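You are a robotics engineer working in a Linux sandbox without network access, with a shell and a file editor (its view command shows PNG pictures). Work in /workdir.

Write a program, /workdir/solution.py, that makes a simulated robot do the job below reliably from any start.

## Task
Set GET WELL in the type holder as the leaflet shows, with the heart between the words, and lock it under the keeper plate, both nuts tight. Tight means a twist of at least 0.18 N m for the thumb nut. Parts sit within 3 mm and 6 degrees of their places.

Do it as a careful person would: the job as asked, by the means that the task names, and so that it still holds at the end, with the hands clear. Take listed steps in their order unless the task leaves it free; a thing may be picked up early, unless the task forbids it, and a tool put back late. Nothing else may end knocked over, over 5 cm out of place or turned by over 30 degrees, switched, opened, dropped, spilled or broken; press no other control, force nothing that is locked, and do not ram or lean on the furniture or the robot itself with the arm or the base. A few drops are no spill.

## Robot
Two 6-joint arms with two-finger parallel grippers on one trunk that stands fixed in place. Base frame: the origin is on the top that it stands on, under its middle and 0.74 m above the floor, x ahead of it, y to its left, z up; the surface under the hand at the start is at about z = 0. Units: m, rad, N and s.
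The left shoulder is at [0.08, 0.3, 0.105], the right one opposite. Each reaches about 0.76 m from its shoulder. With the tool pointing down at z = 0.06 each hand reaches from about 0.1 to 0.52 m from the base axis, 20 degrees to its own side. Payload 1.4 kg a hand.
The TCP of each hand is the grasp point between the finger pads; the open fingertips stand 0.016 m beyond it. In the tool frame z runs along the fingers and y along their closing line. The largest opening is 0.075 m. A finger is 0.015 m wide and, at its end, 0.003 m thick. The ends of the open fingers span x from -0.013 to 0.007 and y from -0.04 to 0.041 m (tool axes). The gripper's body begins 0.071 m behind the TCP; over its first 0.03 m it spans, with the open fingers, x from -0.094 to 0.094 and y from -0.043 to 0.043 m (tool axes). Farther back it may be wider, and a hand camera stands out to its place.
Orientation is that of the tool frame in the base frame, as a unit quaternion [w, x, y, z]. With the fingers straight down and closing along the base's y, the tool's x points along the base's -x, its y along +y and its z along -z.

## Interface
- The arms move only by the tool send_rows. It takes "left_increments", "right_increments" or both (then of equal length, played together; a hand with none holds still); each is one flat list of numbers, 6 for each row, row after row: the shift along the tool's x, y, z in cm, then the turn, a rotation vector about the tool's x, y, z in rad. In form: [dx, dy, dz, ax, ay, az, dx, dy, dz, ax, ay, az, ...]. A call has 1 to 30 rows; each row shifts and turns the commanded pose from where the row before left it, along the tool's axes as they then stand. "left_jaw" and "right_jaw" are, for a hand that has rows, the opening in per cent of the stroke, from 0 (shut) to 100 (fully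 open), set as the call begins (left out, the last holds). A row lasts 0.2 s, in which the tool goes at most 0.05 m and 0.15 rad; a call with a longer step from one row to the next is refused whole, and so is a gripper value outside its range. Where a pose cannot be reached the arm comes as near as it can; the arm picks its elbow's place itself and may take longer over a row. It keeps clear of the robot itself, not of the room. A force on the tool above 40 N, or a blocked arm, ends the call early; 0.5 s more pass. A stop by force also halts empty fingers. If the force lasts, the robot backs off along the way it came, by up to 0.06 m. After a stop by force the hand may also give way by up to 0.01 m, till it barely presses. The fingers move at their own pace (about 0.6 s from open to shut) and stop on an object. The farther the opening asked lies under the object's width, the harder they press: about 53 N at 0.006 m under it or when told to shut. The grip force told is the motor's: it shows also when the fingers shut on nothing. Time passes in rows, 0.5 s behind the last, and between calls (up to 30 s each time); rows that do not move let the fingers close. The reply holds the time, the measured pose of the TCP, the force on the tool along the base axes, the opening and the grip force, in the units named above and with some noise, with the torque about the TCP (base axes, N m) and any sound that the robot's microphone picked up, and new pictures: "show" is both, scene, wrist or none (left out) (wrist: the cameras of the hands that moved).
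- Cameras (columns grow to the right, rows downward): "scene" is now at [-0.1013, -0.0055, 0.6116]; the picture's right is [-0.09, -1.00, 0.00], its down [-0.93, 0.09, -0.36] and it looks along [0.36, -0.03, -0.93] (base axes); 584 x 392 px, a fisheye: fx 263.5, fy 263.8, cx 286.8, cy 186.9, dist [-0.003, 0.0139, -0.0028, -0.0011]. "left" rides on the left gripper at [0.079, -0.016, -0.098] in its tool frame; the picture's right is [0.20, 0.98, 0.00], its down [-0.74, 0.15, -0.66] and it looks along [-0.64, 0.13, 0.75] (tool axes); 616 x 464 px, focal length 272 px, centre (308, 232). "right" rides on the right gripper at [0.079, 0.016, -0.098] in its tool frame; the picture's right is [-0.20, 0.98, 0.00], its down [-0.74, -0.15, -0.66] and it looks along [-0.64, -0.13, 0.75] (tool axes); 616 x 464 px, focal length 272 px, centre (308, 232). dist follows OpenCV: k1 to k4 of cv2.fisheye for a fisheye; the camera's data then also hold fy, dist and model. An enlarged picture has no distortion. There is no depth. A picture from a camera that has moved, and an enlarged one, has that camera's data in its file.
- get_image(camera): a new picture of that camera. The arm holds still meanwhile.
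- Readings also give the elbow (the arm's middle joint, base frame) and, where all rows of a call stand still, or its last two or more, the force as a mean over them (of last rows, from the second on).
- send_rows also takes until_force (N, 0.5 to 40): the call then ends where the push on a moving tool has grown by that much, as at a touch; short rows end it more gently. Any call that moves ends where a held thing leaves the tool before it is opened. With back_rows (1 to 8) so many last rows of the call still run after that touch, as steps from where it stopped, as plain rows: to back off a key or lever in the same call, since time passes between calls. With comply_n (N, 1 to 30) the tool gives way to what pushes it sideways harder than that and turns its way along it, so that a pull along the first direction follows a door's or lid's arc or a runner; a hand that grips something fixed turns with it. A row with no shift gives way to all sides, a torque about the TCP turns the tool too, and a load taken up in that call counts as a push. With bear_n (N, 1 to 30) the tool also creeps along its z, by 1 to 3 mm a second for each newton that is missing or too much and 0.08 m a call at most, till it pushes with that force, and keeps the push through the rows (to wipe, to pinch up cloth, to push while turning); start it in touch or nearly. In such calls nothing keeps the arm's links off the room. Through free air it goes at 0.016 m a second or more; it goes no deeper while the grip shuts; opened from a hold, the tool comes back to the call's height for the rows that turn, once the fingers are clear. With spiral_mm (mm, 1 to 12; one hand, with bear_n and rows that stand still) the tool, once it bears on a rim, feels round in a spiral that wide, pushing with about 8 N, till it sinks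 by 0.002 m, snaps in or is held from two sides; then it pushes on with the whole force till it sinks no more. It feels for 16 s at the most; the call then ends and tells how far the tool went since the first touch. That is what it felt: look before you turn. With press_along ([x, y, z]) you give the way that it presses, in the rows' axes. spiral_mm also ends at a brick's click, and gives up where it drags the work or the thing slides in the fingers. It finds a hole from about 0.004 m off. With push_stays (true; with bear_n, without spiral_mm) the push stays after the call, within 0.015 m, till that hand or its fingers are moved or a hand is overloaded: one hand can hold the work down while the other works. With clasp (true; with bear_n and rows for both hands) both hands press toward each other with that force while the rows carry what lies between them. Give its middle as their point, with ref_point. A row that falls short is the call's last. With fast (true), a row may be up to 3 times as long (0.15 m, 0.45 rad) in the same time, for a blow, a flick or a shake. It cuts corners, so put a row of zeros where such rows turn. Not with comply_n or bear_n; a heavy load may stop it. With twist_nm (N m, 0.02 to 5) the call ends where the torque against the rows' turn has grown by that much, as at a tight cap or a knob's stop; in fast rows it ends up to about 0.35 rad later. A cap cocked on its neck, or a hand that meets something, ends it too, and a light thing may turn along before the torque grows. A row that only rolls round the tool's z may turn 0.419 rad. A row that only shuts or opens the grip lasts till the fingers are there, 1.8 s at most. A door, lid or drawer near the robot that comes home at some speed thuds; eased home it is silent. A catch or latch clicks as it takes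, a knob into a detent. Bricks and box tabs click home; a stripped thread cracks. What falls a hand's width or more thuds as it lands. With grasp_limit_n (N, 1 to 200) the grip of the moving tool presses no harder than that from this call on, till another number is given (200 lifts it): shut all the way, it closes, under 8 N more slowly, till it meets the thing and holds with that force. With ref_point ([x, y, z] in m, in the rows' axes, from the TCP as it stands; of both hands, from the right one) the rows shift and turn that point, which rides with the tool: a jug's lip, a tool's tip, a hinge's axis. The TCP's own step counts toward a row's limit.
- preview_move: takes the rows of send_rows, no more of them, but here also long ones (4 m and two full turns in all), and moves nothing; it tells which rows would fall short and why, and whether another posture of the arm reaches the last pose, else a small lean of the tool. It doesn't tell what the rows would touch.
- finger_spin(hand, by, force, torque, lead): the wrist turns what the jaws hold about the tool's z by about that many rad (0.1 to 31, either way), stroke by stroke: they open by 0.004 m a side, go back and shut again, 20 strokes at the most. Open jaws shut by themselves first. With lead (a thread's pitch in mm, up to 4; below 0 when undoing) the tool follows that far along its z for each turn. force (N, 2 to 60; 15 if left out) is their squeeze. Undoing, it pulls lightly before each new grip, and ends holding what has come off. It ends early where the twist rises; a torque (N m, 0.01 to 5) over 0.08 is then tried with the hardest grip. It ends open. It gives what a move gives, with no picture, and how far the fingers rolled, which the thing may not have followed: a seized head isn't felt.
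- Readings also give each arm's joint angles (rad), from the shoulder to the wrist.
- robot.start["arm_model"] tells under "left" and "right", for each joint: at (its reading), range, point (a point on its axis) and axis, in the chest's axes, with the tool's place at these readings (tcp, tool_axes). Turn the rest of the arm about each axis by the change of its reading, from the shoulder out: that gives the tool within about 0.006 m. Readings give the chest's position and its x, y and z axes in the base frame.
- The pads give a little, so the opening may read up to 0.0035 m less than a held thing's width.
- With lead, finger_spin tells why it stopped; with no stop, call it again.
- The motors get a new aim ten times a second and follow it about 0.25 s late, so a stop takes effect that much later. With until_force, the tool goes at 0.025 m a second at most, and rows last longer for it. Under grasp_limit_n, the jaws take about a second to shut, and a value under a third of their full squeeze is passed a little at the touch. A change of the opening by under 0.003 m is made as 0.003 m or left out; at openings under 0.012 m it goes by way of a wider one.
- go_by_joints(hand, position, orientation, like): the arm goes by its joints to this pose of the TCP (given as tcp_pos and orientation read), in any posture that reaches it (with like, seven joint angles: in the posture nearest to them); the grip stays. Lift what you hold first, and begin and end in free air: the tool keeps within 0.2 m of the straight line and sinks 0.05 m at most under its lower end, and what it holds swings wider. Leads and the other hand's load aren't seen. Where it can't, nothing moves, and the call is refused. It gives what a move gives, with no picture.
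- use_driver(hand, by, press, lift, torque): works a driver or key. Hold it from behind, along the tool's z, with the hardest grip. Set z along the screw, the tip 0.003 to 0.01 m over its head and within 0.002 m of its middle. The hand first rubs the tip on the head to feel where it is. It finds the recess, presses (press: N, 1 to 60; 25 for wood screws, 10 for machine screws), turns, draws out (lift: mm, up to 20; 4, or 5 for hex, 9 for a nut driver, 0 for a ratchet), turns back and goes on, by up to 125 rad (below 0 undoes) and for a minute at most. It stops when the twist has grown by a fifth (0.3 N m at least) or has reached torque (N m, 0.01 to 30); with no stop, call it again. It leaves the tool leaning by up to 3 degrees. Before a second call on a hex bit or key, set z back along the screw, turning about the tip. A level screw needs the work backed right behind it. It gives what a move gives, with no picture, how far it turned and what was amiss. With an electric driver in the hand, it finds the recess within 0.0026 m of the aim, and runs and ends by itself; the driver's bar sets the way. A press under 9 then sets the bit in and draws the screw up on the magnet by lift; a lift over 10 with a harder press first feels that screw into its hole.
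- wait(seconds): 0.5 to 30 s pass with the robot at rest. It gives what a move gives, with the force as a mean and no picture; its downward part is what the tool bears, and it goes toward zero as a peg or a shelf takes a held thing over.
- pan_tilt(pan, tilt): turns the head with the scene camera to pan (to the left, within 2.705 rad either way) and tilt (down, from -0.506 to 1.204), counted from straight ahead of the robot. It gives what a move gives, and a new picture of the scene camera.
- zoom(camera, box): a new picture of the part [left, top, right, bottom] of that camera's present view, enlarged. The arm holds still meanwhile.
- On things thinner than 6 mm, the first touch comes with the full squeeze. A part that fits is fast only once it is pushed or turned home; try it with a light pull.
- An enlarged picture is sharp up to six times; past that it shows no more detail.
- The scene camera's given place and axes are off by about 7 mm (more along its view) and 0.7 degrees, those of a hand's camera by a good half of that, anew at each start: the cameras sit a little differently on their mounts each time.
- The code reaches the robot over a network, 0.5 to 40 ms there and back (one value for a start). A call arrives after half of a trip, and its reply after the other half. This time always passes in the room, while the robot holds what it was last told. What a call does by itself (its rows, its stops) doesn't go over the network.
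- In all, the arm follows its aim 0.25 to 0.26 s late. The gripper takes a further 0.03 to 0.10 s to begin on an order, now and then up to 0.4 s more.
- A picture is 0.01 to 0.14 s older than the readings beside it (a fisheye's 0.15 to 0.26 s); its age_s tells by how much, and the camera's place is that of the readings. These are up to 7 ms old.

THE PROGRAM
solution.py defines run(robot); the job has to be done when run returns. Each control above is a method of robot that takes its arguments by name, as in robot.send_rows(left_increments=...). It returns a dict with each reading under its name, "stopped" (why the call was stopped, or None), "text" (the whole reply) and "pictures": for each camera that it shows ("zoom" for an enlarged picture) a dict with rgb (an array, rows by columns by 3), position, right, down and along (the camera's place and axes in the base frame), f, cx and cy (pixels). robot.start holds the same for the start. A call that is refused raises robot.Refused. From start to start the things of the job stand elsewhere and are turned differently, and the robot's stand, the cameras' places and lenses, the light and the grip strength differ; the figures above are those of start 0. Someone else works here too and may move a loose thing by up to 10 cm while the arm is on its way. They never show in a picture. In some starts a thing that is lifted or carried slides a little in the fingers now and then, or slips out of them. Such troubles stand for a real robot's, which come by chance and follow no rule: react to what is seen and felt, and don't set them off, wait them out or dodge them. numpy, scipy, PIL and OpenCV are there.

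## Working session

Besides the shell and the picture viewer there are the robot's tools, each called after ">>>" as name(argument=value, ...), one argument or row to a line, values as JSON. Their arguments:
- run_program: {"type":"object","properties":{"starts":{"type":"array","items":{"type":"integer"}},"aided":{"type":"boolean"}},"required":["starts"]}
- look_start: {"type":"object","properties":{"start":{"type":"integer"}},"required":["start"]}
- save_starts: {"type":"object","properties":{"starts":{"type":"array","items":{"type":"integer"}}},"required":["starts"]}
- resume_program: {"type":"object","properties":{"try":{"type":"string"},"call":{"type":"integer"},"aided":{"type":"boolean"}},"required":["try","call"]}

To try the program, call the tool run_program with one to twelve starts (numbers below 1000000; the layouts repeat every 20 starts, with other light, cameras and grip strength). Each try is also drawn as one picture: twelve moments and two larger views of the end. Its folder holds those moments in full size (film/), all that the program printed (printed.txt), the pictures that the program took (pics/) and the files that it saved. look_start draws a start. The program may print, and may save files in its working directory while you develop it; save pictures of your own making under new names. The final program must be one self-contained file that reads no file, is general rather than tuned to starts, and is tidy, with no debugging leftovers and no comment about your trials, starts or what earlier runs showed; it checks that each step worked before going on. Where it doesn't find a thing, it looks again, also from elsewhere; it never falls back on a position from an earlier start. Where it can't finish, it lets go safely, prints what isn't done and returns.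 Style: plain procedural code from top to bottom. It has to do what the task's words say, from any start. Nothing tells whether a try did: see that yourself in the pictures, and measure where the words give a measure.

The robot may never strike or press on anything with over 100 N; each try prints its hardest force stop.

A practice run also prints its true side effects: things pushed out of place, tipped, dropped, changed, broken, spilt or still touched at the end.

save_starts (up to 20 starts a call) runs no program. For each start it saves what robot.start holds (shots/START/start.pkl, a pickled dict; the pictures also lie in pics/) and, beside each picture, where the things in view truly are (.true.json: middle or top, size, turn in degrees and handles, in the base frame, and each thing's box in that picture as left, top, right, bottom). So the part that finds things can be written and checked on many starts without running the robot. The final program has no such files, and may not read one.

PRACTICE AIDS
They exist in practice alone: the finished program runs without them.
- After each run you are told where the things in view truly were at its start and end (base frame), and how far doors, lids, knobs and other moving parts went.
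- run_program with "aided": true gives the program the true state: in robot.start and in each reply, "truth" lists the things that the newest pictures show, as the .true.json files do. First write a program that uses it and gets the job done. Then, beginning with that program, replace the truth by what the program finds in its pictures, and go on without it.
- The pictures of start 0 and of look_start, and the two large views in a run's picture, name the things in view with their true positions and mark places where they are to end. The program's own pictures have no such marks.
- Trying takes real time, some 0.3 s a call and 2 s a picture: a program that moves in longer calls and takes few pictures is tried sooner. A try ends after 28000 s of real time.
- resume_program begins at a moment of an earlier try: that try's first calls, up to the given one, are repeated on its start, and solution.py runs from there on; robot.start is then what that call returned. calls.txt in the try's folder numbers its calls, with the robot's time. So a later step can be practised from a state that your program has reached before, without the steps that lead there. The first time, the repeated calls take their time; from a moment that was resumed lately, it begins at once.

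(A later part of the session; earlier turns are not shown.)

>>> run_program(
  starts=[120,123,125,126,128,132,133,137,141,147,154,159],
)

```text
start 120: the program ran to its end; ended at 1515 s after 1023 calls; force stops 0; side effects: none; picture: runs/036_start120/film.png
truly, at the start (base frame, m): type holder middle [0.305, -0.13, 0.026], turned -90.0 degrees; letter g block middle [0.43, 0.073, 0.019], turned 112.0 degrees; letter e block middle [0.486, -0.426, 0.019], turned 27.0 degrees; letter t block middle [0.328, 0.123, 0.019], turned 165.0 degrees; letter w block middle [0.483, -0.345, 0.019], turned -10.0 degrees; letter e block middle [0.208, 0.13, 0.019], turned 97.0 degrees; letter l block middle [0.363, -0.444, 0.019], turned 90.0 degrees; letter l block middle [0.352, 0.226, 0.019], turned -111.0 degrees; keeper plate middle [0.425, -0.13, 0.018], turned -90.0 degrees; thumb nut middle [0.411, 0.157, 0.015], turned -37.0 degrees; thumb nut middle [0.395, -0.4, 0.015], turned -90.0 degrees; letter c block middle [0.32, -0.33, 0.019], turned -83.0 degrees; gingham middle [0.298, 0.414, 0.024], its own corners [[0.328, 0.511, 0.003], [0.226, 0.451, 0.001], [0.268, 0.474, 0.027], [0.417, 0.331, 0.001]], 22% lying open; plate rest middle [0.425, -0.13, 0.011], turned -90.0 degrees; project board middle [0.475, -0.13, 0.003], turned -90.0 degrees; letter f block middle [0.32, 0.07, 0.019], turned -90.0 degrees
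truly, at the end (base frame, m): type holder middle [0.305, -0.13, 0.026], turned -90.0 degrees; letter g block middle [0.305, -0.061, 0.029], turned -90.0 degrees; letter e block middle [0.305, -0.159, 0.029], turned -90.0 degrees; letter t block middle [0.305, -0.1, 0.029], turned -90.0 degrees; heart block middle [0.305, -0.12, 0.029], turned -90.0 degrees; letter w block middle [0.305, -0.14, 0.029], turned -90.0 degrees; letter e block middle [0.305, -0.081, 0.029], turned -90.0 degrees; letter l block middle [0.305, -0.179, 0.029], turned -90.0 degrees; letter l block middle [0.305, -0.198, 0.029], turned -90.0 degrees; keeper plate middle [0.305, -0.129, 0.031], turned -90.0 degrees; thumb nut middle [0.305, -0.026, 0.043], turned 89.0 degrees; thumb nut middle [0.305, -0.234, 0.043], turned 83.0 degrees; gingham middle [0.298, 0.414, 0.024], its own corners [[0.328, 0.511, 0.003], [0.226, 0.451, 0.001], [0.268, 0.474, 0.027], [0.417, 0.331, 0.001]], 22% lying open; letter c block middle [0.32, -0.33, 0.019], turned -83.0 degrees
Trying the G in pocket 1 again, as the right arm stopped: stopped in row 5 (right hand): the held thing left the tool; the commanded pose is now the measured one.
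Trying the G in pocket 1 again, as the right arm stopped: stopped in row 5 (right hand): the held thing left the tool; the commanded pose is now the measured one.
Trying the E in pocket 6 again, as the right arm stopped: stopped in row 4 (right hand): the held thing left the tool; the commanded pose is now the measured one.
Trying the left nut again, as the nut is not to be seen on its stud.
GET WELL is set, with the heart between the words, and both nuts are tight.

start 123: the program ran to its end; ended at 1474 s after 988 calls; force stops 0; side effects: none; picture: runs/036_start123/film.png
truly, at the start (base frame, m): type holder middle [0.305, -0.13, 0.026], turned -90.0 degrees; letter g block middle [0.457, 0.071, 0.019], turned -130.0 degrees; letter e block middle [0.162, -0.464, 0.013], turned -8.0 degrees; letter t block middle [0.423, 0.211, 0.019], turned -117.0 degrees; letter w block middle [0.473, -0.32, 0.019], turned -117.0 degrees; letter e block middle [0.363, 0.093, 0.019], turned -1.0 degrees; letter l block middle [0.471, -0.393, 0.019], turned 176.0 degrees; letter l block middle [0.242, 0.057, 0.019], turned -67.0 degrees; keeper plate middle [0.425, -0.13, 0.018], turned -90.0 degrees; thumb nut middle [0.395, 0.14, 0.015], turned -90.0 degrees; thumb nut middle [0.395, -0.4, 0.015], turned -90.0 degrees; letter c block middle [0.32, -0.33, 0.019], turned -83.0 degrees; gingham middle [0.298, 0.414, 0.024], its own corners [[0.328, 0.511, 0.003], [0.226, 0.451, 0.001], [0.268, 0.474, 0.027], [0.417, 0.331, 0.001]], 22% lying open; plate rest middle [0.425, -0.13, 0.011], turned -90.0 degrees; project board middle [0.475, -0.13, 0.003], turned -90.0 degrees; letter f block middle [0.32, 0.07, 0.019], turned -90.0 degrees
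truly, at the end (base frame, m): type holder middle [0.305, -0.13, 0.026], turned -90.0 degrees; letter g block middle [0.305, -0.061, 0.029], turned -90.0 degrees; letter e block middle [0.305, -0.159, 0.029], turned -90.0 degrees; letter t block middle [0.305, -0.1, 0.029], turned -90.0 degrees; heart block middle [0.305, -0.119, 0.029], turned -90.0 degrees; letter w block middle [0.305, -0.139, 0.029], turned -90.0 degrees; letter e block middle [0.305, -0.08, 0.029], turned -90.0 degrees; letter l block middle [0.305, -0.198, 0.029], turned -90.0 degrees; letter l block middle [0.305, -0.178, 0.029], turned -90.0 degrees; keeper plate middle [0.305, -0.13, 0.031], turned -90.0 degrees; thumb nut middle [0.305, -0.026, 0.043], turned -114.0 degrees; thumb nut middle [0.305, -0.234, 0.043], turned -68.0 degrees; gingham middle [0.298, 0.414, 0.024], its own corners [[0.328, 0.511, 0.003], [0.226, 0.451, 0.001], [0.268, 0.474, 0.027], [0.417, 0.331, 0.001]], 22% lying open; letter c block middle [0.32, -0.33, 0.019], turned -83.0 degrees
GET WELL is set, with the heart between the words, and both nuts are tight.

start 125: the program ran to its end; ended at 1219 s after 836 calls; force stops 0; side effects: none; picture: runs/036_start125/film.png
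truly, at the start (base frame, m): type holder middle [0.305, -0.23, 0.026], turned -90.0 degrees; letter g block middle [0.24, 0.096, 0.019], turned 101.0 degrees; letter e block middle [0.226, -0.513, 0.019], turned 111.0 degrees; letter t block middle [0.452, 0.106, 0.019], turned 155.0 degrees; heart block middle [0.454, -0.537, 0.019], turned -58.0 degrees; letter w block middle [0.413, -0.374, 0.019], turned 73.0 degrees; letter e block middle [0.323, -0.064, 0.019], turned 58.0 degrees; letter l block middle [0.354, -0.571, 0.019], turned 159.0 degrees; letter l block middle [0.252, -0.032, 0.019], turned 118.0 degrees; keeper plate middle [0.425, -0.23, 0.018], turned -90.0 degrees; thumb nut middle [0.395, 0.04, 0.015], turned -90.0 degrees; thumb nut middle [0.395, -0.5, 0.015], turned -90.0 degrees; plate rest middle [0.425, -0.23, 0.011], turned -90.0 degrees; gingham middle [0.298, 0.314, 0.024], its own corners [[0.328, 0.411, 0.003], [0.226, 0.351, 0.001], [0.268, 0.374, 0.027], [0.417, 0.231, 0.001]], 22% lying open; project board middle [0.475, -0.23, 0.003], turned -90.0 degrees; letter c block middle [0.32, -0.43, 0.019], turned -83.0 degrees
truly, at the end (base frame, m): type holder middle [0.304, -0.23, 0.026], turned -90.0 degrees; letter g block middle [0.304, -0.161, 0.029], turned -90.0 degrees; letter t block middle [0.304, -0.2, 0.029], turned -90.0 degrees; heart block middle [0.305, -0.22, 0.029], turned -90.0 degrees; letter w block middle [0.304, -0.239, 0.029], turned -91.0 degrees; letter e block middle [0.304, -0.181, 0.029], turned -90.0 degrees; letter l block middle [0.304, -0.279, 0.029], turned -90.0 degrees; keeper plate middle [0.304, -0.229, 0.031], turned -90.0 degrees; thumb nut middle [0.304, -0.126, 0.043], turned 39.0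 degrees; thumb nut middle [0.304, -0.334, 0.043], turned -90.0 degrees; letter c block middle [0.32, -0.43, 0.019], turned -83.0 degrees; gingham middle [0.298, 0.314, 0.024], its own corners [[0.328, 0.411, 0.003], [0.226, 0.351, 0.001], [0.268, 0.374, 0.027], [0.417, 0.231, 0.001]], 22% lying open; plate rest middle [0.425, -0.23, 0.011], turned -90.0 degrees; project board middle [0.475, -0.23, 0.003], turned -90.0 degrees
Trying the T in pocket 3 again, as something lies on the spot that seemed free.
GET WELL is set, with the heart between the words, and both nuts are tight.

start 126: the program ran to its end; ended at 1160 s after 750 calls; force stops 0; side effects: none; picture: runs/036_start126/film.png
truly, at the start (base frame, m): type holder middle [0.294, -0.201, 0.026], turned 103.0 degrees; letter g block middle [0.124, 0.055, 0.013], turned 87.0 degrees; letter t block middle [0.201, 0.103, 0.019], turned 128.0 degrees; letter w block middle [0.486, -0.212, 0.019], turned 83.0 degrees; letter e block middle [0.311, 0.028, 0.019], turned -165.0 degrees; letter l block middle [0.269, -0.568, 0.019], turned 56.0 degrees; letter l block middle [0.367, 0.113, 0.019], turned -138.0 degrees; keeper plate middle [0.425, -0.23, 0.018], turned -90.0 degrees; thumb nut middle [0.395, 0.04, 0.015], turned -90.0 degrees; thumb nut middle [0.395, -0.5, 0.015], turned -90.0 degrees; plate rest middle [0.425, -0.23, 0.011], turned -90.0 degrees; gingham middle [0.298, 0.314, 0.024], its own corners [[0.328, 0.411, 0.003], [0.226, 0.351, 0.001], [0.268, 0.374, 0.027], [0.417, 0.231, 0.001]], 22% lying open; project board middle [0.475, -0.23, 0.003], turned -90.0 degrees; letter c block middle [0.32, -0.43, 0.019], turned -83.0 degrees; leaflet middle [0.656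, -0.23, 0.139], turned -90.0 degrees; letter f block middle [0.32, -0.03, 0.019], turned -90.0 degrees
truly, at the end (base frame, m): type holder middle [0.294, -0.201, 0.026], turned 103.0 degrees; letter g block middle [0.309, -0.268, 0.029], turned 102.0 degrees; letter e block middle [0.305, -0.249, 0.029], turned 103.0 degrees; letter t block middle [0.3, -0.23, 0.029], turned 103.0 degrees; heart block middle [0.296, -0.211, 0.029], turned 102.0 degrees; letter w block middle [0.292, -0.191, 0.029], turned 103.0 degrees; letter e block middle [0.287, -0.172, 0.029], turned 103.0 degrees; letter l block middle [0.279, -0.133, 0.029], turned 103.0 degrees; letter l block middle [0.283, -0.153, 0.029], turned 103.0 degrees; keeper plate middle [0.294, -0.201, 0.031], turned -77.0 degrees; thumb nut middle [0.271, -0.099, 0.043], turned -8.0 degrees; thumb nut middle [0.316, -0.302, 0.043], turned -86.0 degrees; letter c block middle [0.32, -0.43, 0.019], turned -83.0 degrees; gingham middle [0.298, 0.314, 0.024], its own corners [[0.328, 0.411, 0.003], [0.226, 0.351, 0.001], [0.268, 0.374, 0.027], [0.417, 0.231, 0.001]], 22% lying open; plate rest middle [0.425, -0.23, 0.011], turned -90.0 degrees
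GET WELL is set, with the heart between the words, and both nuts are tight.

start 128: the program ran to its end; ended at 2056 s after 1366 calls; force stops 0; side effects: none; picture: runs/036_start128/film.png
truly, at the start (base frame, m): type holder middle [0.309, -0.176, 0.026], turned -97.0 degrees; letter g block middle [0.194, 0.214, 0.019], turned 112.0 degrees; letter e block middle [0.358, -0.463, 0.019], turned -79.0 degrees; letter t block middle [0.143, 0.051, 0.013], turned -54.0 degrees; letter w block middle [0.5, -0.338, 0.019], turned -147.0 degrees; letter e block middle [0.168, 0.142, 0.008], turned -30.0 degrees; letter l block middle [0.324, 0.023, 0.019], turned -86.0 degrees; keeper plate middle [0.425, -0.13, 0.018], turned -90.0 degrees; thumb nut middle [0.395, 0.14, 0.015], turned -90.0 degrees; thumb nut middle [0.395, -0.4, 0.015], turned -90.0 degrees; letter c block middle [0.32, -0.33, 0.019], turned -83.0 degrees; gingham middle [0.298, 0.414, 0.024], its own corners [[0.328, 0.511, 0.003], [0.226, 0.451, 0.001], [0.268, 0.474, 0.027], [0.417, 0.331, 0.001]], 22% lying open; plate rest middle [0.425, -0.13, 0.011], turned -90.0 degrees; project board middle [0.475, -0.13, 0.003], turned -90.0 degrees; letter f block middle [0.32, 0.07, 0.019], turned -90.0 degrees; leaflet middle [0.656, -0.13, 0.139], turned -90.0 degrees
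truly, at the end (base frame, m): type holder middle [0.309, -0.176, 0.026], turned -97.0 degrees; letter g block middle [0.317, -0.107, 0.029], turned -97.0 degrees; letter e block middle [0.314, -0.127, 0.029], turned -97.0 degrees; letter w block middle [0.308, -0.185, 0.029], turned -97.0 degrees; letter e block middle [0.306, -0.205, 0.029], turned -96.0 degrees; letter l block middle [0.303, -0.224, 0.029], turned -97.0 degrees; letter l block middle [0.301, -0.243, 0.029], turned -97.0 degrees; keeper plate middle [0.309, -0.176, 0.031], turned -97.0 degrees; thumb nut middle [0.321, -0.072, 0.043], turned -110.0 degrees; thumb nut middle [0.297, -0.279, 0.043], turned -79.0 degrees; gingham middle [0.298, 0.414, 0.024], its own corners [[0.328, 0.511, 0.003], [0.226, 0.451, 0.001], [0.268, 0.474, 0.027], [0.417, 0.331, 0.001]], 22% lying open; letter c block middle [0.32, -0.328, 0.019], turned -95.0 degrees
Trying the heart in pocket 4 again, as the right arm stopped: stopped in row 5 (right hand): the held thing left the tool; the commanded pose is now the measured one.
Trying the E in pocket 6 again, as the left arm stopped: out of reach.
Trying the E in pocket 6 again, as the left arm stopped: out of reach.
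Trying the L in pocket 7 again, as the right arm stopped: stopped in row 7 (right hand): the held thing left the tool; the commanded pose is now the measured one.
Trying the L in pocket 7 again, as the right arm stopped: stopped in row 5 (right hand): the held thing left the tool; the commanded pose is now the measured one.
Trying the L in pocket 7 again, as the right arm stopped: stopped in row 5 (right hand): the held thing left the tool; the commanded pose is now the measured one.
Trying the L in pocket 7 again, as the block has turned in the fingers.
Trying the L in pocket 7 again, as the right arm stopped: stopped in row 7 (right hand): the held thing left the tool; the commanded pose is now the measured one.
Trying the L in pocket 7 again, as something is in the way of the right hand.
Trying the L in pocket 7 again, as the right arm stopped: stopped in row 16 (right hand): the held thing left the tool; the commanded pose is now the measured one.
Trying the L in pocket 7 again, as the right arm stopped: stopped in row 17 (right hand): the held thing left the tool; the commanded pose is now the measured one.
GET WELL is set, with the heart between the words, and both nuts are tight.

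start 132: the program ran to its end; ended at 1146 s after 730 calls; force stops 0; side effects: none; picture: runs/036_start132/film.png
truly, at the start (base frame, m): type holder middle [0.255, -0.28, 0.026], turned -90.0 degrees; letter g block middle [0.307, 0.088, 0.019], turned -165.0 degrees; letter e block middle [0.032, -0.471, 0.013], turned -178.0 degrees; letter t block middle [0.188, 0.004, 0.019], turned -31.0 degrees; heart block middle [0.241, -0.581, 0.019], turned 86.0 degrees; letter w block middle [0.428, -0.491, 0.019], turned -10.0 degrees; letter e block middle [0.401, 0.06, 0.019], turned 135.0 degrees; letter l block middle [0.292, -0.579, 0.019], turned -23.0 degrees; letter l block middle [0.127, -0.069, 0.015], turned 88.0 degrees; keeper plate middle [0.375, -0.28, 0.018], turned -90.0 degrees; thumb nut middle [0.333, -0.018, 0.015], turned 163.0 degrees; plate rest middle [0.375, -0.28, 0.011], turned -90.0 degrees; project board middle [0.425, -0.28, 0.003], turned -90.0 degrees; gingham middle [0.248, 0.264, 0.024], its own corners [[0.278, 0.361, 0.003], [0.176, 0.301, 0.001], [0.218, 0.324, 0.027], [0.367, 0.181, 0.001]], 22% lying open; leaflet middle [0.606, -0.28, 0.139], turned -90.0 degrees; letter f block middle [0.27, -0.08, 0.019], turned -90.0 degrees
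truly, at the end (base frame, m): type holder middle [0.255, -0.28, 0.026], turned -90.0 degrees; letter g block middle [0.254, -0.211, 0.029], turned -90.0 degrees; letter e block middle [0.255, -0.231, 0.029], turned -90.0 degrees; letter t block middle [0.255, -0.25, 0.029], turned -91.0 degrees; heart block middle [0.255, -0.27, 0.029], turned -90.0 degrees; letter w block middle [0.255, -0.289, 0.029], turned -90.0 degrees; letter e block middle [0.255, -0.309, 0.029], turned -90.0 degrees; letter l block middle [0.255, -0.329, 0.029], turned -90.0 degrees; letter l block middle [0.255, -0.348, 0.029], turned -90.0 degrees; keeper plate middle [0.255, -0.279, 0.031], turned 90.0 degrees; thumb nut middle [0.255, -0.176, 0.043], turned -68.0 degrees; thumb nut middle [0.255, -0.384, 0.043], turned -106.0 degrees; letter c block middle [0.27, -0.48, 0.019], turned -83.0 degrees; gingham middle [0.248, 0.264, 0.024], its own corners [[0.278, 0.361, 0.003], [0.176, 0.301, 0.001], [0.218, 0.324, 0.027], [0.367, 0.181, 0.001]], 22% lying open; plate rest middle [0.375, -0.28, 0.011], turned -90.0 degrees; project board middle [0.425, -0.28, 0.003], turned -90.0 degrees
Trying the E in pocket 6 again, as the block is no longer under the hand.
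GET WELL is set, with the heart between the words, and both nuts are tight.

start 133: the program ran to its end; ended at 1348 s after 905 calls; force stops 0; side effects: none; picture: runs/036_start133/film.png
truly, at the start (base frame, m): type holder middle [0.305, -0.08, 0.026], turned -90.0 degrees; letter g block middle [0.199, 0.191, 0.019], turned 29.0 degrees; letter t block middle [0.212, 0.144, 0.019], turned -96.0 degrees; heart block middle [0.228, -0.353, 0.019], turned 128.0 degrees; letter w block middle [0.466, -0.234, 0.019], turned -89.0 degrees; letter e block middle [0.399, 0.249, 0.019], turned -18.0 degrees; letter l block middle [0.165, -0.279, 0.013], turned -122.0 degrees; letter l block middle [0.315, 0.248, 0.019], turned 160.0 degrees; keeper plate middle [0.425, -0.08, 0.018], turned -90.0 degrees; thumb nut middle [0.395, 0.19, 0.015], turned -90.0 degrees; thumb nut middle [0.395, -0.35, 0.015], turned -90.0 degrees; letter c block middle [0.32, -0.28, 0.019], turned -83.0 degrees; letter f block middle [0.32, 0.12, 0.019], turned -90.0 degrees; gingham middle [0.298, 0.464, 0.024], its own corners [[0.328, 0.561, 0.003], [0.226, 0.501, 0.001], [0.268, 0.524, 0.027], [0.417, 0.381, 0.001]], 22% lying open; plate rest middle [0.425, -0.08, 0.011], turned -90.0 degrees; project board middle [0.475, -0.08, 0.003], turned -90.0 degrees
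truly, at the end (base frame, m): type holder middle [0.305, -0.08, 0.026], turned -90.0 degrees; letter g block middle [0.305, -0.011, 0.029], turned -90.0 degrees; letter e block middle [0.305, -0.109, 0.029], turned -90.0 degrees; letter t block middle [0.305, -0.05, 0.029], turned -90.0 degrees; heart block middle [0.305, -0.07, 0.029], turned -90.0 degrees; letter w block middle [0.305, -0.089, 0.029], turned -90.0 degrees; letter e block middle [0.305, -0.031, 0.029], turned -90.0 degrees; letter l block middle [0.305, -0.128, 0.029], turned -90.0 degrees; keeper plate middle [0.305, -0.08, 0.031], turned -90.0 degrees; thumb nut middle [0.305, 0.024, 0.043], turned 44.0 degrees; thumb nut middle [0.305, -0.184, 0.043], turned -87.0 degrees; gingham middle [0.298, 0.464, 0.024], its own corners [[0.328, 0.561, 0.003], [0.226, 0.501, 0.001], [0.268, 0.524, 0.027], [0.417, 0.381, 0.001]], 22% lying open; letter c block middle [0.32, -0.28, 0.019], turned -83.0 degrees; letter f block middle [0.32, 0.12, 0.019], turned -90.0 degrees
Trying the E in pocket 2 again, as the left arm stopped: stopped in row 12 (left hand): the held thing left the tool; the commanded pose is now the measured one.
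Trying the E in pocket 2 again, as something is in the way of the right hand.
GET WELL is set, with the heart between the words, and both nuts are tight.

start 137: the program ran to its end; ended at 1344 s after 918 calls; force stops 0; side effects: none; picture: runs/036_start137/film.png
truly, at the start (base frame, m): type holder middle [0.305, -0.13, 0.026], turned -90.0 degrees; letter g block middle [0.248, 0.057, 0.019], turned 63.0 degrees; letter t block middle [0.124, 0.147, 0.013], turned -57.0 degrees; letter w block middle [0.451, -0.345, 0.019], turned -148.0 degrees; letter e block middle [0.45, 0.09, 0.019], turned -61.0 degrees; letter l block middle [0.278, -0.382, 0.019], turned -15.0 degrees; letter l block middle [0.125, 0.084, 0.013], turned 105.0 degrees; keeper plate middle [0.425, -0.13, 0.018], turned -90.0 degrees; thumb nut middle [0.377, 0.135, 0.015], turned 167.0 degrees; thumb nut middle [0.395, -0.4, 0.015], turned -90.0 degrees; letter c block middle [0.32, -0.33, 0.019], turned -83.0 degrees; gingham middle [0.298, 0.414, 0.024], its own corners [[0.328, 0.511, 0.003], [0.226, 0.451, 0.001], [0.268, 0.474, 0.027], [0.417, 0.331, 0.001]], 22% lying open; plate rest middle [0.425, -0.13, 0.011], turned -90.0 degrees; project board middle [0.475, -0.13, 0.003], turned -90.0 degrees; letter f block middle [0.32, 0.07, 0.019], turned -90.0 degrees; leaflet middle [0.656, -0.13, 0.139], turned -90.0 degrees
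truly, at the end (base frame, m): type holder middle [0.305, -0.129, 0.026], turned -90.0 degrees; letter g block middle [0.305, -0.061, 0.029], turned -90.0 degrees; letter e block middle [0.305, -0.159, 0.029], turned -90.0 degrees; letter t block middle [0.305, -0.1, 0.029], turned -90.0 degrees; heart block middle [0.305, -0.119, 0.029], turned -90.0 degrees; letter w block middle [0.305, -0.139, 0.029], turned -90.0 degrees; letter e block middle [0.305, -0.08, 0.029], turned -90.0 degrees; letter l block middle [0.305, -0.178, 0.029], turned -90.0 degrees; letter l block middle [0.305, -0.198, 0.029], turned -90.0 degrees; keeper plate middle [0.305, -0.129, 0.031], turned -90.0 degrees; thumb nut middle [0.305, -0.025, 0.043], turned -56.0 degrees; thumb nut middle [0.305, -0.233, 0.043], turned -67.0 degrees; gingham middle [0.298, 0.414, 0.024], its own corners [[0.328, 0.511, 0.003], [0.226, 0.451, 0.001], [0.268, 0.474, 0.027], [0.417, 0.331, 0.001]], 22% lying open; letter c block middle [0.32, -0.33, 0.019], turned -83.0 degrees
GET WELL is set, with the heart between the words, and both nuts are tight.

start 141: the program ran to its end; ended at 1425 s after 940 calls; force stops 0; side effects: none; picture: runs/036_start141/film.png
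truly, at the start (base frame, m): type holder middle [0.299, -0.138, 0.026], turned -94.0 degrees; letter g block middle [0.279, 0.192, 0.019], turned 57.0 degrees; letter e block middle [0.383, -0.474, 0.019], turned 2.0 degrees; letter t block middle [0.356, 0.19, 0.019], turned 147.0 degrees; letter w block middle [0.484, -0.154, 0.019], turned 26.0 degrees; letter e block middle [0.449, 0.114, 0.019], turned 170.0 degrees; letter l block middle [0.443, -0.408, 0.019], turned 130.0 degrees; letter l block middle [0.206, 0.164, 0.019], turned 105.0 degrees; keeper plate middle [0.418, -0.145, 0.018], turned -94.0 degrees; thumb nut middle [0.405, 0.126, 0.015], turned -94.0 degrees; thumb nut middle [0.372, -0.413, 0.015], turned -94.0 degrees; letter c block middle [0.301, -0.338, 0.019], turned -87.0 degrees; gingham middle [0.298, 0.414, 0.024], its own corners [[0.328, 0.511, 0.003], [0.226, 0.451, 0.001], [0.268, 0.474, 0.027], [0.417, 0.331, 0.001]], 22% lying open; plate rest middle [0.418, -0.145, 0.011], turned -94.0 degrees; project board middle [0.468, -0.148, 0.003], turned -94.0 degrees; letter f block middle [0.326, 0.061, 0.019], turned -94.0 degrees
truly, at the end (base frame, m): type holder middle [0.298, -0.137, 0.026], turned -94.0 degrees; letter g block middle [0.303, -0.069, 0.029], turned -94.0 degrees; letter t block middle [0.3, -0.108, 0.029], turned -94.0 degrees; heart block middle [0.299, -0.127, 0.029], turned -94.0 degrees; letter w block middle [0.297, -0.147, 0.029], turned -94.0 degrees; letter e block middle [0.301, -0.089, 0.029], turned -94.0 degrees; letter l block middle [0.295, -0.186, 0.029], turned -94.0 degrees; letter l block middle [0.293, -0.206, 0.029], turned -94.0 degrees; keeper plate middle [0.298, -0.138, 0.031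], turned -94.0 degrees; thumb nut middle [0.305, -0.034, 0.043], turned -46.0 degrees; thumb nut middle [0.291, -0.241, 0.043], turned -73.0 degrees; gingham middle [0.298, 0.414, 0.024], its own corners [[0.328, 0.511, 0.003], [0.226, 0.451, 0.001], [0.268, 0.474, 0.027], [0.417, 0.331, 0.001]], 22% lying open; letter c block middle [0.301, -0.338, 0.019], turned -87.0 degrees
GET WELL is set, with the heart between the words, and both nuts are tight.

start 147: the program ran to its end; ended at 1210 s after 730 calls; force stops 0; side effects: none; picture: runs/036_start147/film.png
truly, at the start (base frame, m): type holder middle [0.302, -0.135, 0.026], turned -91.0 degrees; letter g block middle [0.196, 0.183, 0.019], turned -62.0 degrees; letter e block middle [0.351, -0.498, 0.019], turned -171.0 degrees; letter t block middle [0.251, 0.181, 0.019], turned -80.0 degrees; heart block middle [0.467, -0.42, 0.019], turned -83.0 degrees; letter w block middle [0.502, -0.348, 0.019], turned -86.0 degrees; letter e block middle [0.224, 0.079, 0.019], turned 58.0 degrees; letter l block middle [0.317, 0.214, 0.019], turned 150.0 degrees; keeper plate middle [0.422, -0.136, 0.018], turned -91.0 degrees; thumb nut middle [0.376, 0.151, 0.015], turned 41.0 degrees; thumb nut middle [0.38, -0.39, 0.015], turned -47.0 degrees; letter c block middle [0.314, -0.335, 0.019], turned -84.0 degrees; gingham middle [0.298, 0.414, 0.024], its own corners [[0.328, 0.511, 0.003], [0.226, 0.451, 0.001], [0.268, 0.474, 0.027], [0.417, 0.331, 0.001]], 22% lying open; plate rest middle [0.422, -0.136, 0.011], turned -91.0 degrees; project board middle [0.472, -0.137, 0.003], turned -91.0 degrees; letter f block middle [0.32, 0.065, 0.019], turned -91.0 degrees
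truly, at the end (base frame, m): type holder middle [0.302, -0.135, 0.026], turned -91.0 degrees; letter g block middle [0.303, -0.066, 0.029], turned -91.0 degrees; letter e block middle [0.301, -0.164, 0.029], turned -91.0 degrees; letter t block middle [0.302, -0.105, 0.029], turned -91.0 degrees; heart block middle [0.302, -0.125, 0.029], turned -91.0 degrees; letter w block middle [0.301, -0.145, 0.029], turned -90.0 degrees; letter e block middle [0.302, -0.086, 0.029], turned -91.0 degrees; letter l block middle [0.301, -0.184, 0.029], turned -91.0 degrees; letter l block middle [0.301, -0.204, 0.029], turned -91.0 degrees; keeper plate middle [0.422, -0.136, 0.018], turned -91.0 degrees; thumb nut middle [0.376, 0.151, 0.015], turned 41.0 degrees; thumb nut middle [0.38, -0.39, 0.015], turned -47.0 degrees; gingham middle [0.298, 0.414, 0.024], its own corners [[0.328, 0.511, 0.003], [0.226, 0.451, 0.001], [0.268, 0.474, 0.027], [0.417, 0.331, 0.001]], 22% lying open; letter c block middle [0.314, -0.335, 0.019], turned -84.0 degrees
Trying the G in pocket 1 again, as the type holder is not where it was.
Trying the G in pocket 1 again, as the block does not find its place.
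Trying the W in pocket 5 again, as the block is no longer under the hand.
Not done: the keeper plate, the left nut, the right nut; the plate is not to be found within reach.

start 154: the program ran to its end; ended at 1518 s after 1020 calls; force stops 0; side effects: none; picture: runs/036_start154/film.png
truly, at the start (base frame, m): type holder middle [0.284, -0.14, 0.026], turned -90.0 degrees; letter g block middle [0.269, 0.167, 0.019], turned -84.0 degrees; letter e block middle [0.425, -0.475, 0.019], turned -83.0 degrees; letter t block middle [0.224, 0.226, 0.019], turned 174.0 degrees; heart block middle [0.185, -0.486, 0.019], turned -116.0 degrees; letter w block middle [0.426, -0.285, 0.019], turned 176.0 degrees; letter e block middle [0.389, 0.085, 0.019], turned 171.0 degrees; letter l block middle [0.345, -0.479, 0.019], turned 114.0 degrees; letter l block middle [0.236, 0.083, 0.019], turned 170.0 degrees; keeper plate middle [0.404, -0.139, 0.018], turned -90.0 degrees; thumb nut middle [0.372, 0.131, 0.015], turned -90.0 degrees; thumb nut middle [0.367, -0.391, 0.015], turned -100.0 degrees; letter c block middle [0.3, -0.34, 0.019], turned -83.0 degrees; gingham middle [0.298, 0.414, 0.024], its own corners [[0.328, 0.511, 0.003], [0.226, 0.451, 0.001], [0.268, 0.474, 0.027], [0.417, 0.331, 0.001]], 22% lying open; plate rest middle [0.404, -0.139, 0.011], turned -90.0 degrees; project board middle [0.454, -0.139, 0.003], turned -90.0 degrees
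truly, at the end (base frame, m): type holder middle [0.283, -0.139, 0.026], turned -90.0 degrees; letter g block middle [0.283, -0.071, 0.029], turned -90.0 degrees; letter e block middle [0.284, -0.169, 0.029], turned -90.0 degrees; letter t block middle [0.283, -0.11, 0.029], turned -90.0 degrees; heart block middle [0.284, -0.129, 0.029], turned -90.0 degrees; letter w block middle [0.284, -0.149, 0.029], turned -90.0 degrees; letter e block middle [0.284, -0.09, 0.029], turned -90.0 degrees; letter l block middle [0.284, -0.208, 0.029], turned -90.0 degrees; letter l block middle [0.284, -0.188, 0.029], turned -90.0 degrees; keeper plate middle [0.283, -0.14, 0.031], turned -90.0 degrees; thumb nut middle [0.283, -0.035, 0.043], turned 50.0 degrees; thumb nut middle [0.284, -0.243, 0.043], turned -48.0 degrees; gingham middle [0.298, 0.414, 0.024], its own corners [[0.328, 0.511, 0.003], [0.226, 0.451, 0.001], [0.268, 0.474, 0.027], [0.417, 0.331, 0.001]], 22% lying open; letter c block middle [0.3, -0.34, 0.019], turned -83.0 degrees
Trying the G in pocket 1 again, as the fingers have missed their hold.
Trying the heart in pocket 4 again, as the right arm stopped: stopped in row 5 (right hand): the held thing left the tool; the commanded pose is now the measured one.
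Trying the W in pocket 5 again, as the right arm stopped: stopped in row 5 (right hand): the held thing left the tool; the commanded pose is now the measured one.
Trying the W in pocket 5 again, as the right arm stopped: stopped in row 5 (right hand): the held thing left the tool; the commanded pose is now the measured one.
Trying the right nut again, as something is in the way of the right hand.
GET WELL is set, with the heart between the words, and both nuts are tight.

start 159: the program ran to its end; ended at 1448 s after 956 calls; force stops 0; side effects: none; picture: runs/036_start159/film.png
truly, at the start (base frame, m): type holder middle [0.305, -0.13, 0.026], turned -90.0 degrees; letter g block middle [0.293, 0.176, 0.019], turned -169.0 degrees; letter e block middle [0.422, -0.471, 0.019], turned -93.0 degrees; letter t block middle [0.495, 0.093, 0.019], turned 111.0 degrees; letter w block middle [0.456, -0.319, 0.019], turned 7.0 degrees; letter e block middle [0.451, 0.219, 0.019], turned 26.0 degrees; letter l block middle [0.298, -0.411, 0.019], turned 27.0 degrees; letter l block middle [0.386, 0.207, 0.019], turned -174.0 degrees; keeper plate middle [0.425, -0.13, 0.018], turned -90.0 degrees; thumb nut middle [0.395, 0.14, 0.015], turned -90.0 degrees; thumb nut middle [0.395, -0.4, 0.015], turned -90.0 degrees; letter c block middle [0.32, -0.33, 0.019], turned -83.0 degrees; gingham middle [0.298, 0.414, 0.024], its own corners [[0.328, 0.511, 0.003], [0.226, 0.451, 0.001], [0.268, 0.474, 0.027], [0.417, 0.331, 0.001]], 22% lying open; plate rest middle [0.425, -0.13, 0.011], turned -90.0 degrees; project board middle [0.475, -0.13, 0.003], turned -90.0 degrees; letter f block middle [0.32, 0.07, 0.019], turned -90.0 degrees
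truly, at the end (base frame, m): type holder middle [0.305, -0.13, 0.026], turned -90.0 degrees; letter g block middle [0.305, -0.061, 0.029], turned -90.0 degrees; letter e block middle [0.305, -0.159, 0.029], turned -90.0 degrees; letter t block middle [0.305, -0.1, 0.029], turned -91.0 degrees; heart block middle [0.305, -0.12, 0.029], turned -90.0 degrees; letter w block middle [0.305, -0.14, 0.029], turned -90.0 degrees; letter e block middle [0.305, -0.08, 0.029], turned -90.0 degrees; letter l block middle [0.305, -0.178, 0.029], turned -90.0 degrees; letter l block middle [0.305, -0.198, 0.029], turned -90.0 degrees; keeper plate middle [0.305, -0.13, 0.031], turned -90.0 degrees; thumb nut middle [0.305, -0.026, 0.043], turned 39.0 degrees; thumb nut middle [0.305, -0.234, 0.043], turned -98.0 degrees; gingham middle [0.298, 0.414, 0.024], its own corners [[0.328, 0.511, 0.003], [0.226, 0.451, 0.001], [0.268, 0.474, 0.027], [0.417, 0.331, 0.001]], 22% lying open; letter c block middle [0.32, -0.33, 0.019], turned -83.0 degrees
GET WELL is set, with the heart between the words, and both nuts are tight.
```

View /workdir/runs/036_start147/film.png

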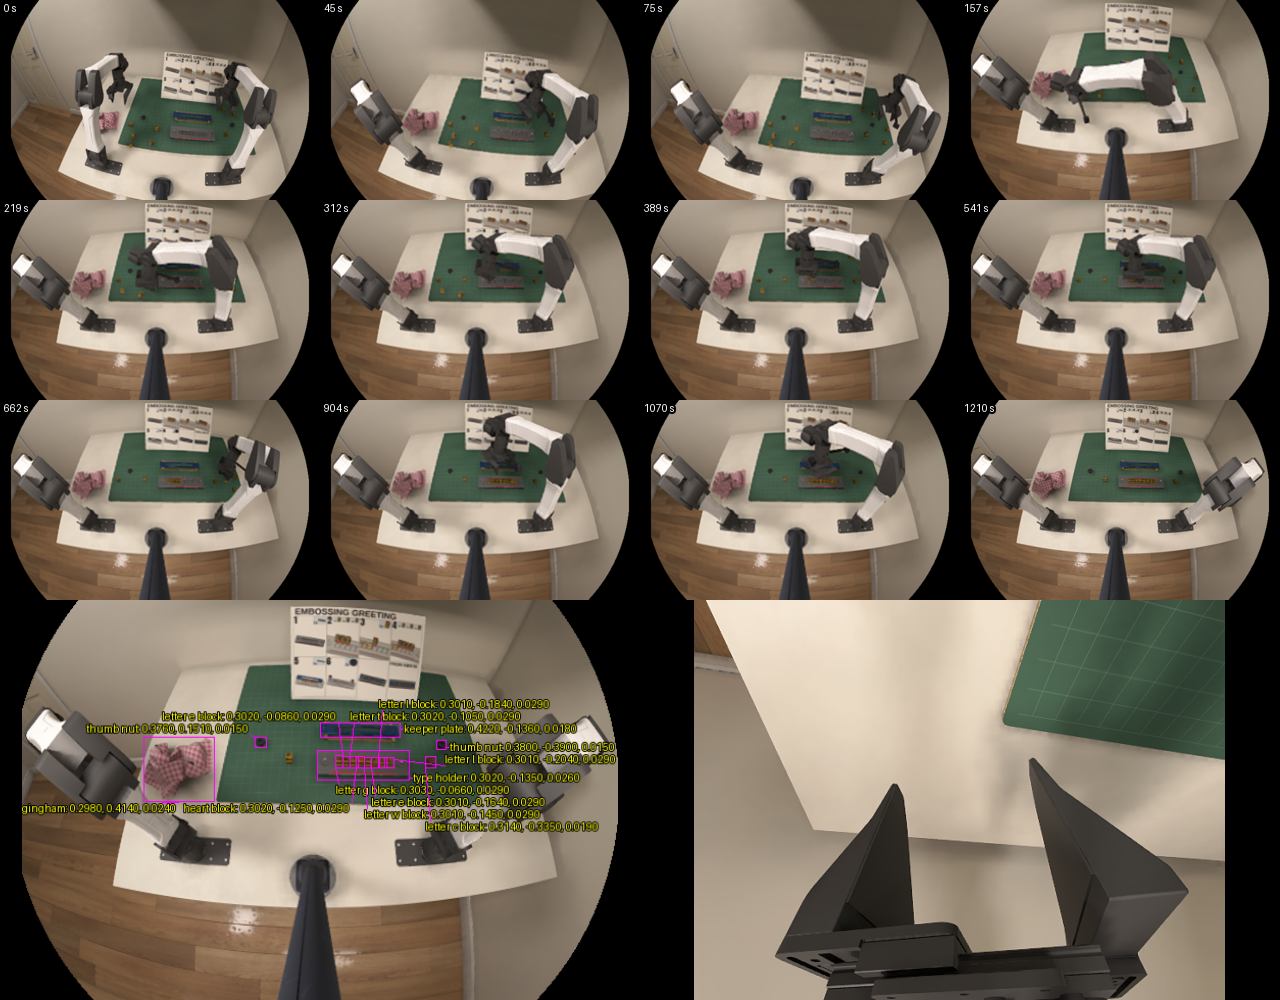

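```bash
cd /workdir && ls runs/036_start147 && ls runs/036_start147/pics | wc -l && ls runs/036_start147/pics | head -40 && tail -150 runs/036_start147/calls.txt | cut -c1-110 | head -150; cat dev/rp.py dev/shim.py dev/b2.py
```

```text
calls.txt
film
film.png
pics
printed.txt
solution.py
644
000_left.json
000_left.png
000_right.json
000_right.png
000_scene.json
000_scene.png
006_zoom.json
006_zoom.png
007_left.json
007_left.png
010_left.json
010_left.png
012_left.json
012_left.png
015_left.json
015_left.png
017_left.json
017_left.png
020_left.json
020_left.png
022_left.json
022_left.png
028_zoom.json
028_zoom.png
029_right.json
029_right.png
031_right.json
031_right.png
034_right.json
034_right.png
036_right.json
036_right.png
039_right.json
039_right.png
041_right.json
041_right.png
044_right.json
044_right.png
046_right.json
046_right.png
581 827.0 s send_rows
582 828.4 s send_rows
583 828.4 s zoom
584 829.5 s send_rows
585 830.6 s send_rows
586 831.8 s send_rows
587 832.9 s send_rows
588 832.9 s zoom
589 834.1 s send_rows
590 835.2 s send_rows
591 836.3 s send_rows
592 837.4 s send_rows
593 838.5 s send_rows
594 840.0 s send_rows
595 841.6 s send_rows
596 841.6 s zoom
597 847.1 s send_rows
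598 847.1 s get_image
599 847.9 s zoom
600 850.9 s send_rows
601 850.9 s get_image
602 851.1 s zoom
603 854.7 s send_rows
604 854.7 s get_image
605 854.8 s zoom
606 856.2 s send_rows
607 858.1 s send_rows
608 859.9 s send_rows
609 859.9 s get_image
610 860.0 s zoom
611 862.6 s send_rows
612 862.6 s get_image
613 862.8 s zoom
614 864.6 s send_rows
615 864.6 s get_image
616 864.8 s zoom
617 866.8 s send_rows
618 866.8 s get_image
619 867.0 s zoom
620 868.8 s send_rows
621 868.8 s get_image
622 869.0 s zoom
623 871.0 s send_rows
624 871.0 s get_image
625 871.2 s zoom
626 873.2 s send_rows
627 873.3 s get_image
628 873.4 s zoom
629 875.5 s send_rows
630 875.5 s get_image
631 875.6 s zoom
632 877.9 s send_rows
633 877.9 s get_image
634 878.1 s zoom
635 878.2 s preview_move
636 881.3 s send_rows
637 881.3 s get_image
638 904.1 s preview_move
639 905.6 s send_rows
640 905.6 s get_image
641 928.3 s preview_move
642 929.8 s send_rows
643 929.8 s get_image
644 950.1 s preview_move
645 951.9 s send_rows
646 951.9 s get_image
647 973.0 s preview_move
648 976.7 s send_rows
649 976.7 s get_image
650 998.4 s preview_move
651 1002.2 s send_rows
652 1002.2 s get_image
653 1025.5 s preview_move
654 1027.1 s send_rows
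655 1027.1 s get_image
656 1047.3 s preview_move
657 1051.4 s send_rows
658 1051.4 s get_image
659 1069.9 s preview_move
660 1072.9 s send_rows
661 1072.9 s get_image
662 1096.7 s send_rows
663 1100.6 s send_rows
664 1101.7 s pan_tilt
665 1101.7 s zoom
666 1101.7 s zoom
667 1101.7 s zoom
668 1101.7 s zoom
669 1101.7 s zoom
670 1101.8 s zoom
671 1101.8 s zoom
672 1101.8 s zoom
673 1101.8 s zoom
674 1101.9 s zoom
675 1115.0 s preview_move
676 1117.5 s send_rows
677 1117.5 s get_image
678 1117.6 s zoom
679 1117.8 s preview_move
680 1122.1 s send_rows
681 1122.1 s get_image
682 1122.2 s preview_move
683 1126.7 s send_rows
684 1126.7 s get_image
685 1126.8 s zoom
686 1126.9 s zoom
687 1127.0 s zoom
688 1127.1 s preview_move
689 1130.2 s send_rows
690 1130.2 s get_image
691 1130.5 s preview_move
692 1134.6 s send_rows
693 1134.6 s get_image
694 1134.8 s preview_move
695 1138.6 s send_rows
696 1142.3 s send_rows
697 1142.3 s get_image
698 1142.5 s zoom
699 1163.5 s preview_move
700 1168.9 s send_rows
701 1168.9 s get_image
702 1169.0 s preview_move
703 1172.1 s send_rows
704 1172.1 s get_image
705 1172.3 s preview_move
706 1175.6 s send_rows
707 1175.6 s get_image
708 1175.8 s preview_move
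709 1179.1 s send_rows
710 1179.2 s get_image
711 1179.3 s zoom
712 1179.5 s preview_move
713 1182.2 s send_rows
714 1182.2 s get_image
715 1182.3 s zoom
716 1187.9 s send_rows
717 1192.2 s send_rows
718 1192.2 s preview_move
719 1198.6 s send_rows
720 1198.6 s get_image
721 1198.7 s zoom
722 1198.9 s zoom
723 1199.2 s preview_move
724 1203.7 s send_rows
725 1203.8 s get_image
726 1203.9 s zoom
727 1204.0 s zoom
728 1205.4 s send_rows
729 1206.1 s go_by_joints
730 1209.6 s send_rows
"""replay: rp(run, upto, code='own'|'new') -> (globals, world); snapshot for resume"""
from dv import *
import io,contextlib,base64,zlib
class Halt(BaseException): pass
class Replay:
    class Refused(Exception): pass
    def __init__(s,L,upto): s.L=L;s.i=0;s.upto=upto;s.start=s.get(0)
    def get(s,i):
        r=s.L[i][2]
        if isinstance(r,str): raise s.Refused(r)
        return {**r,'pictures':{c:pic(s.L,i,c) for c in r['pictures']}}
    def __getattr__(s,name):
        def f(**kw):
            s.i+=1
            if s.i>s.upto or s.i>=len(s.L): raise Halt()
            assert s.L[s.i][0]==name,(s.i,name,s.L[s.i][0])
            return s.get(s.i)
        return f
def rp(run,upto,hook=None,quiet=True):
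    g={'REPLAY':1};exec(compile(open(rundir(run)+'/solution.py').read(),'sol','exec'),g);W=[]
    f=g['make_way'];g['make_way']=lambda w,*a:(W.append(w),f(w,*a))[1]
    if hook: hook(g)
    with contextlib.redirect_stdout(io.StringIO()) if quiet else contextlib.nullcontext():
        try: g.get('experiment',g['_run'])(g['Spy'](Replay(loadlog(run),upto)))
        except Halt: pass
    return g,W[-1]
def freeze(g,w):
    w['robot']=None
    for a in w['arms'].values():
        a['robot']=None;a['reading']={k:v for k,v in a['reading'].items() if k!='pictures'}
    for t in w['things']:
        if 'grip' in t: t['gi']=[i for i,x in enumerate(g['SETTING_GRIPS'][t['kind']]) if x is t['grip']]
    return pickle.dumps(w)
if __name__=='__main__':
    run,upto=sys.argv[1],int(sys.argv[2]);g,w=rp(run,upto);L=loadlog(run)
    for n,a in w['arms'].items():
        v=make_view(pic(L,0,n));a.setdefault('lens',{'f':v['f'],'centre':v['centre'],'size':np.array(v['rgb'].shape[1::-1])})
    open('/workdir/dev/st_%s_%d.py'%(run,upto),'w').write("STATE=%r\n"%base64.b64encode(zlib.compress(freeze(g,w))))

# ======== dev shim
import lzma as _lz, pickle as _pk, traceback as _tb, time as _time, base64 as _b64
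np.set_printoptions(precision=2,suppress=True,linewidth=170)
LOG=[]
class Spy:
    def __init__(s,robot):
        s.r=robot;s.start=robot.start;s.Refused=robot.Refused;s.keep('start',{},robot.start)
    def keep(s,name,kw,r):
        e={k:v for k,v in r.items() if k!='pictures'};e['pictures']={}
        for c,p in r.get('pictures',{}).items():
            e['pictures'][c]={k:v for k,v in p.items() if k!='rgb'}
        LOG.append((name,kw,e))
    def __getattr__(s,name):
        def f(**kw):
            try: r=getattr(s.r,name)(**kw)
            except s.Refused as x: LOG.append((name,kw,str(x)));raise
            s.keep(name,kw,r);return r
        return f
def say(*a): print('[%d]'%(len(LOG)-1),*[round(float(x),2) if isinstance(x,(float,np.floating)) else x for x in a])
def dd(a,b): return (difference(a,b)*[1,1,1,1/DEGREE,1/DEGREE,1/DEGREE]).round(1)
def ps(p): return '(%.1f %.1f %.1f yaw %.1f tilt %.1f)'%(*p[:3,3],heading(p)/DEGREE,tilt_of(p)/DEGREE)
def watch(name,after):
    f=globals()[name]
    def g(*a,**k):
        n=len(LOG);r=f(*a,**k);after(r,len(LOG)-n,*a,**k);return r
    globals()[name]=g
_run=globals().get('run')
def run(robot):
    t=_time.process_time()
    try: globals().get('experiment',_run)(Spy(robot))
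    except Exception: print(_tb.format_exc())
    finally:
        if 'REPLAY' not in globals(): _pk.dump(_lz.compress(_pk.dumps(LOG)),open('log.pkl','wb'))
        print('calls',len(LOG),'cpu %.0f'%(_time.process_time()-t));print('\n'*3000)
def thaw(robot):
    import zlib
    w=_pk.loads(zlib.decompress(_b64.b64decode(STATE)));w['robot']=robot
    for a in w['arms'].values(): a['robot']=robot
    for t in w['things']:
        for i in t.pop('gi',[]): t['grip']=SETTING_GRIPS[t['kind']][i]
    return w
from dv import *
import sys
L=loadlog(sys.argv[1]);ims=[]
for i in map(int,sys.argv[2:]):
    while not (isinstance(L[i][2],dict) and L[i][2]['pictures']): i-=1
    p=pic(L,i);im=(255*(p['rgb'][:,:,::-1]/255.)**0.75).astype('u1');im=cv2.resize(im,(480,362),interpolation=cv2.INTER_AREA);cv2.putText(im,str(i),(5,22),0,0.8,(0,0,255),2);ims.append(im)
while len(ims)%3: ims.append(0*ims[0])
cv2.imwrite('/tmp/a.png',np.vstack([np.hstack(ims[k:k+3]) for k in range(0,len(ims),3)]))
```

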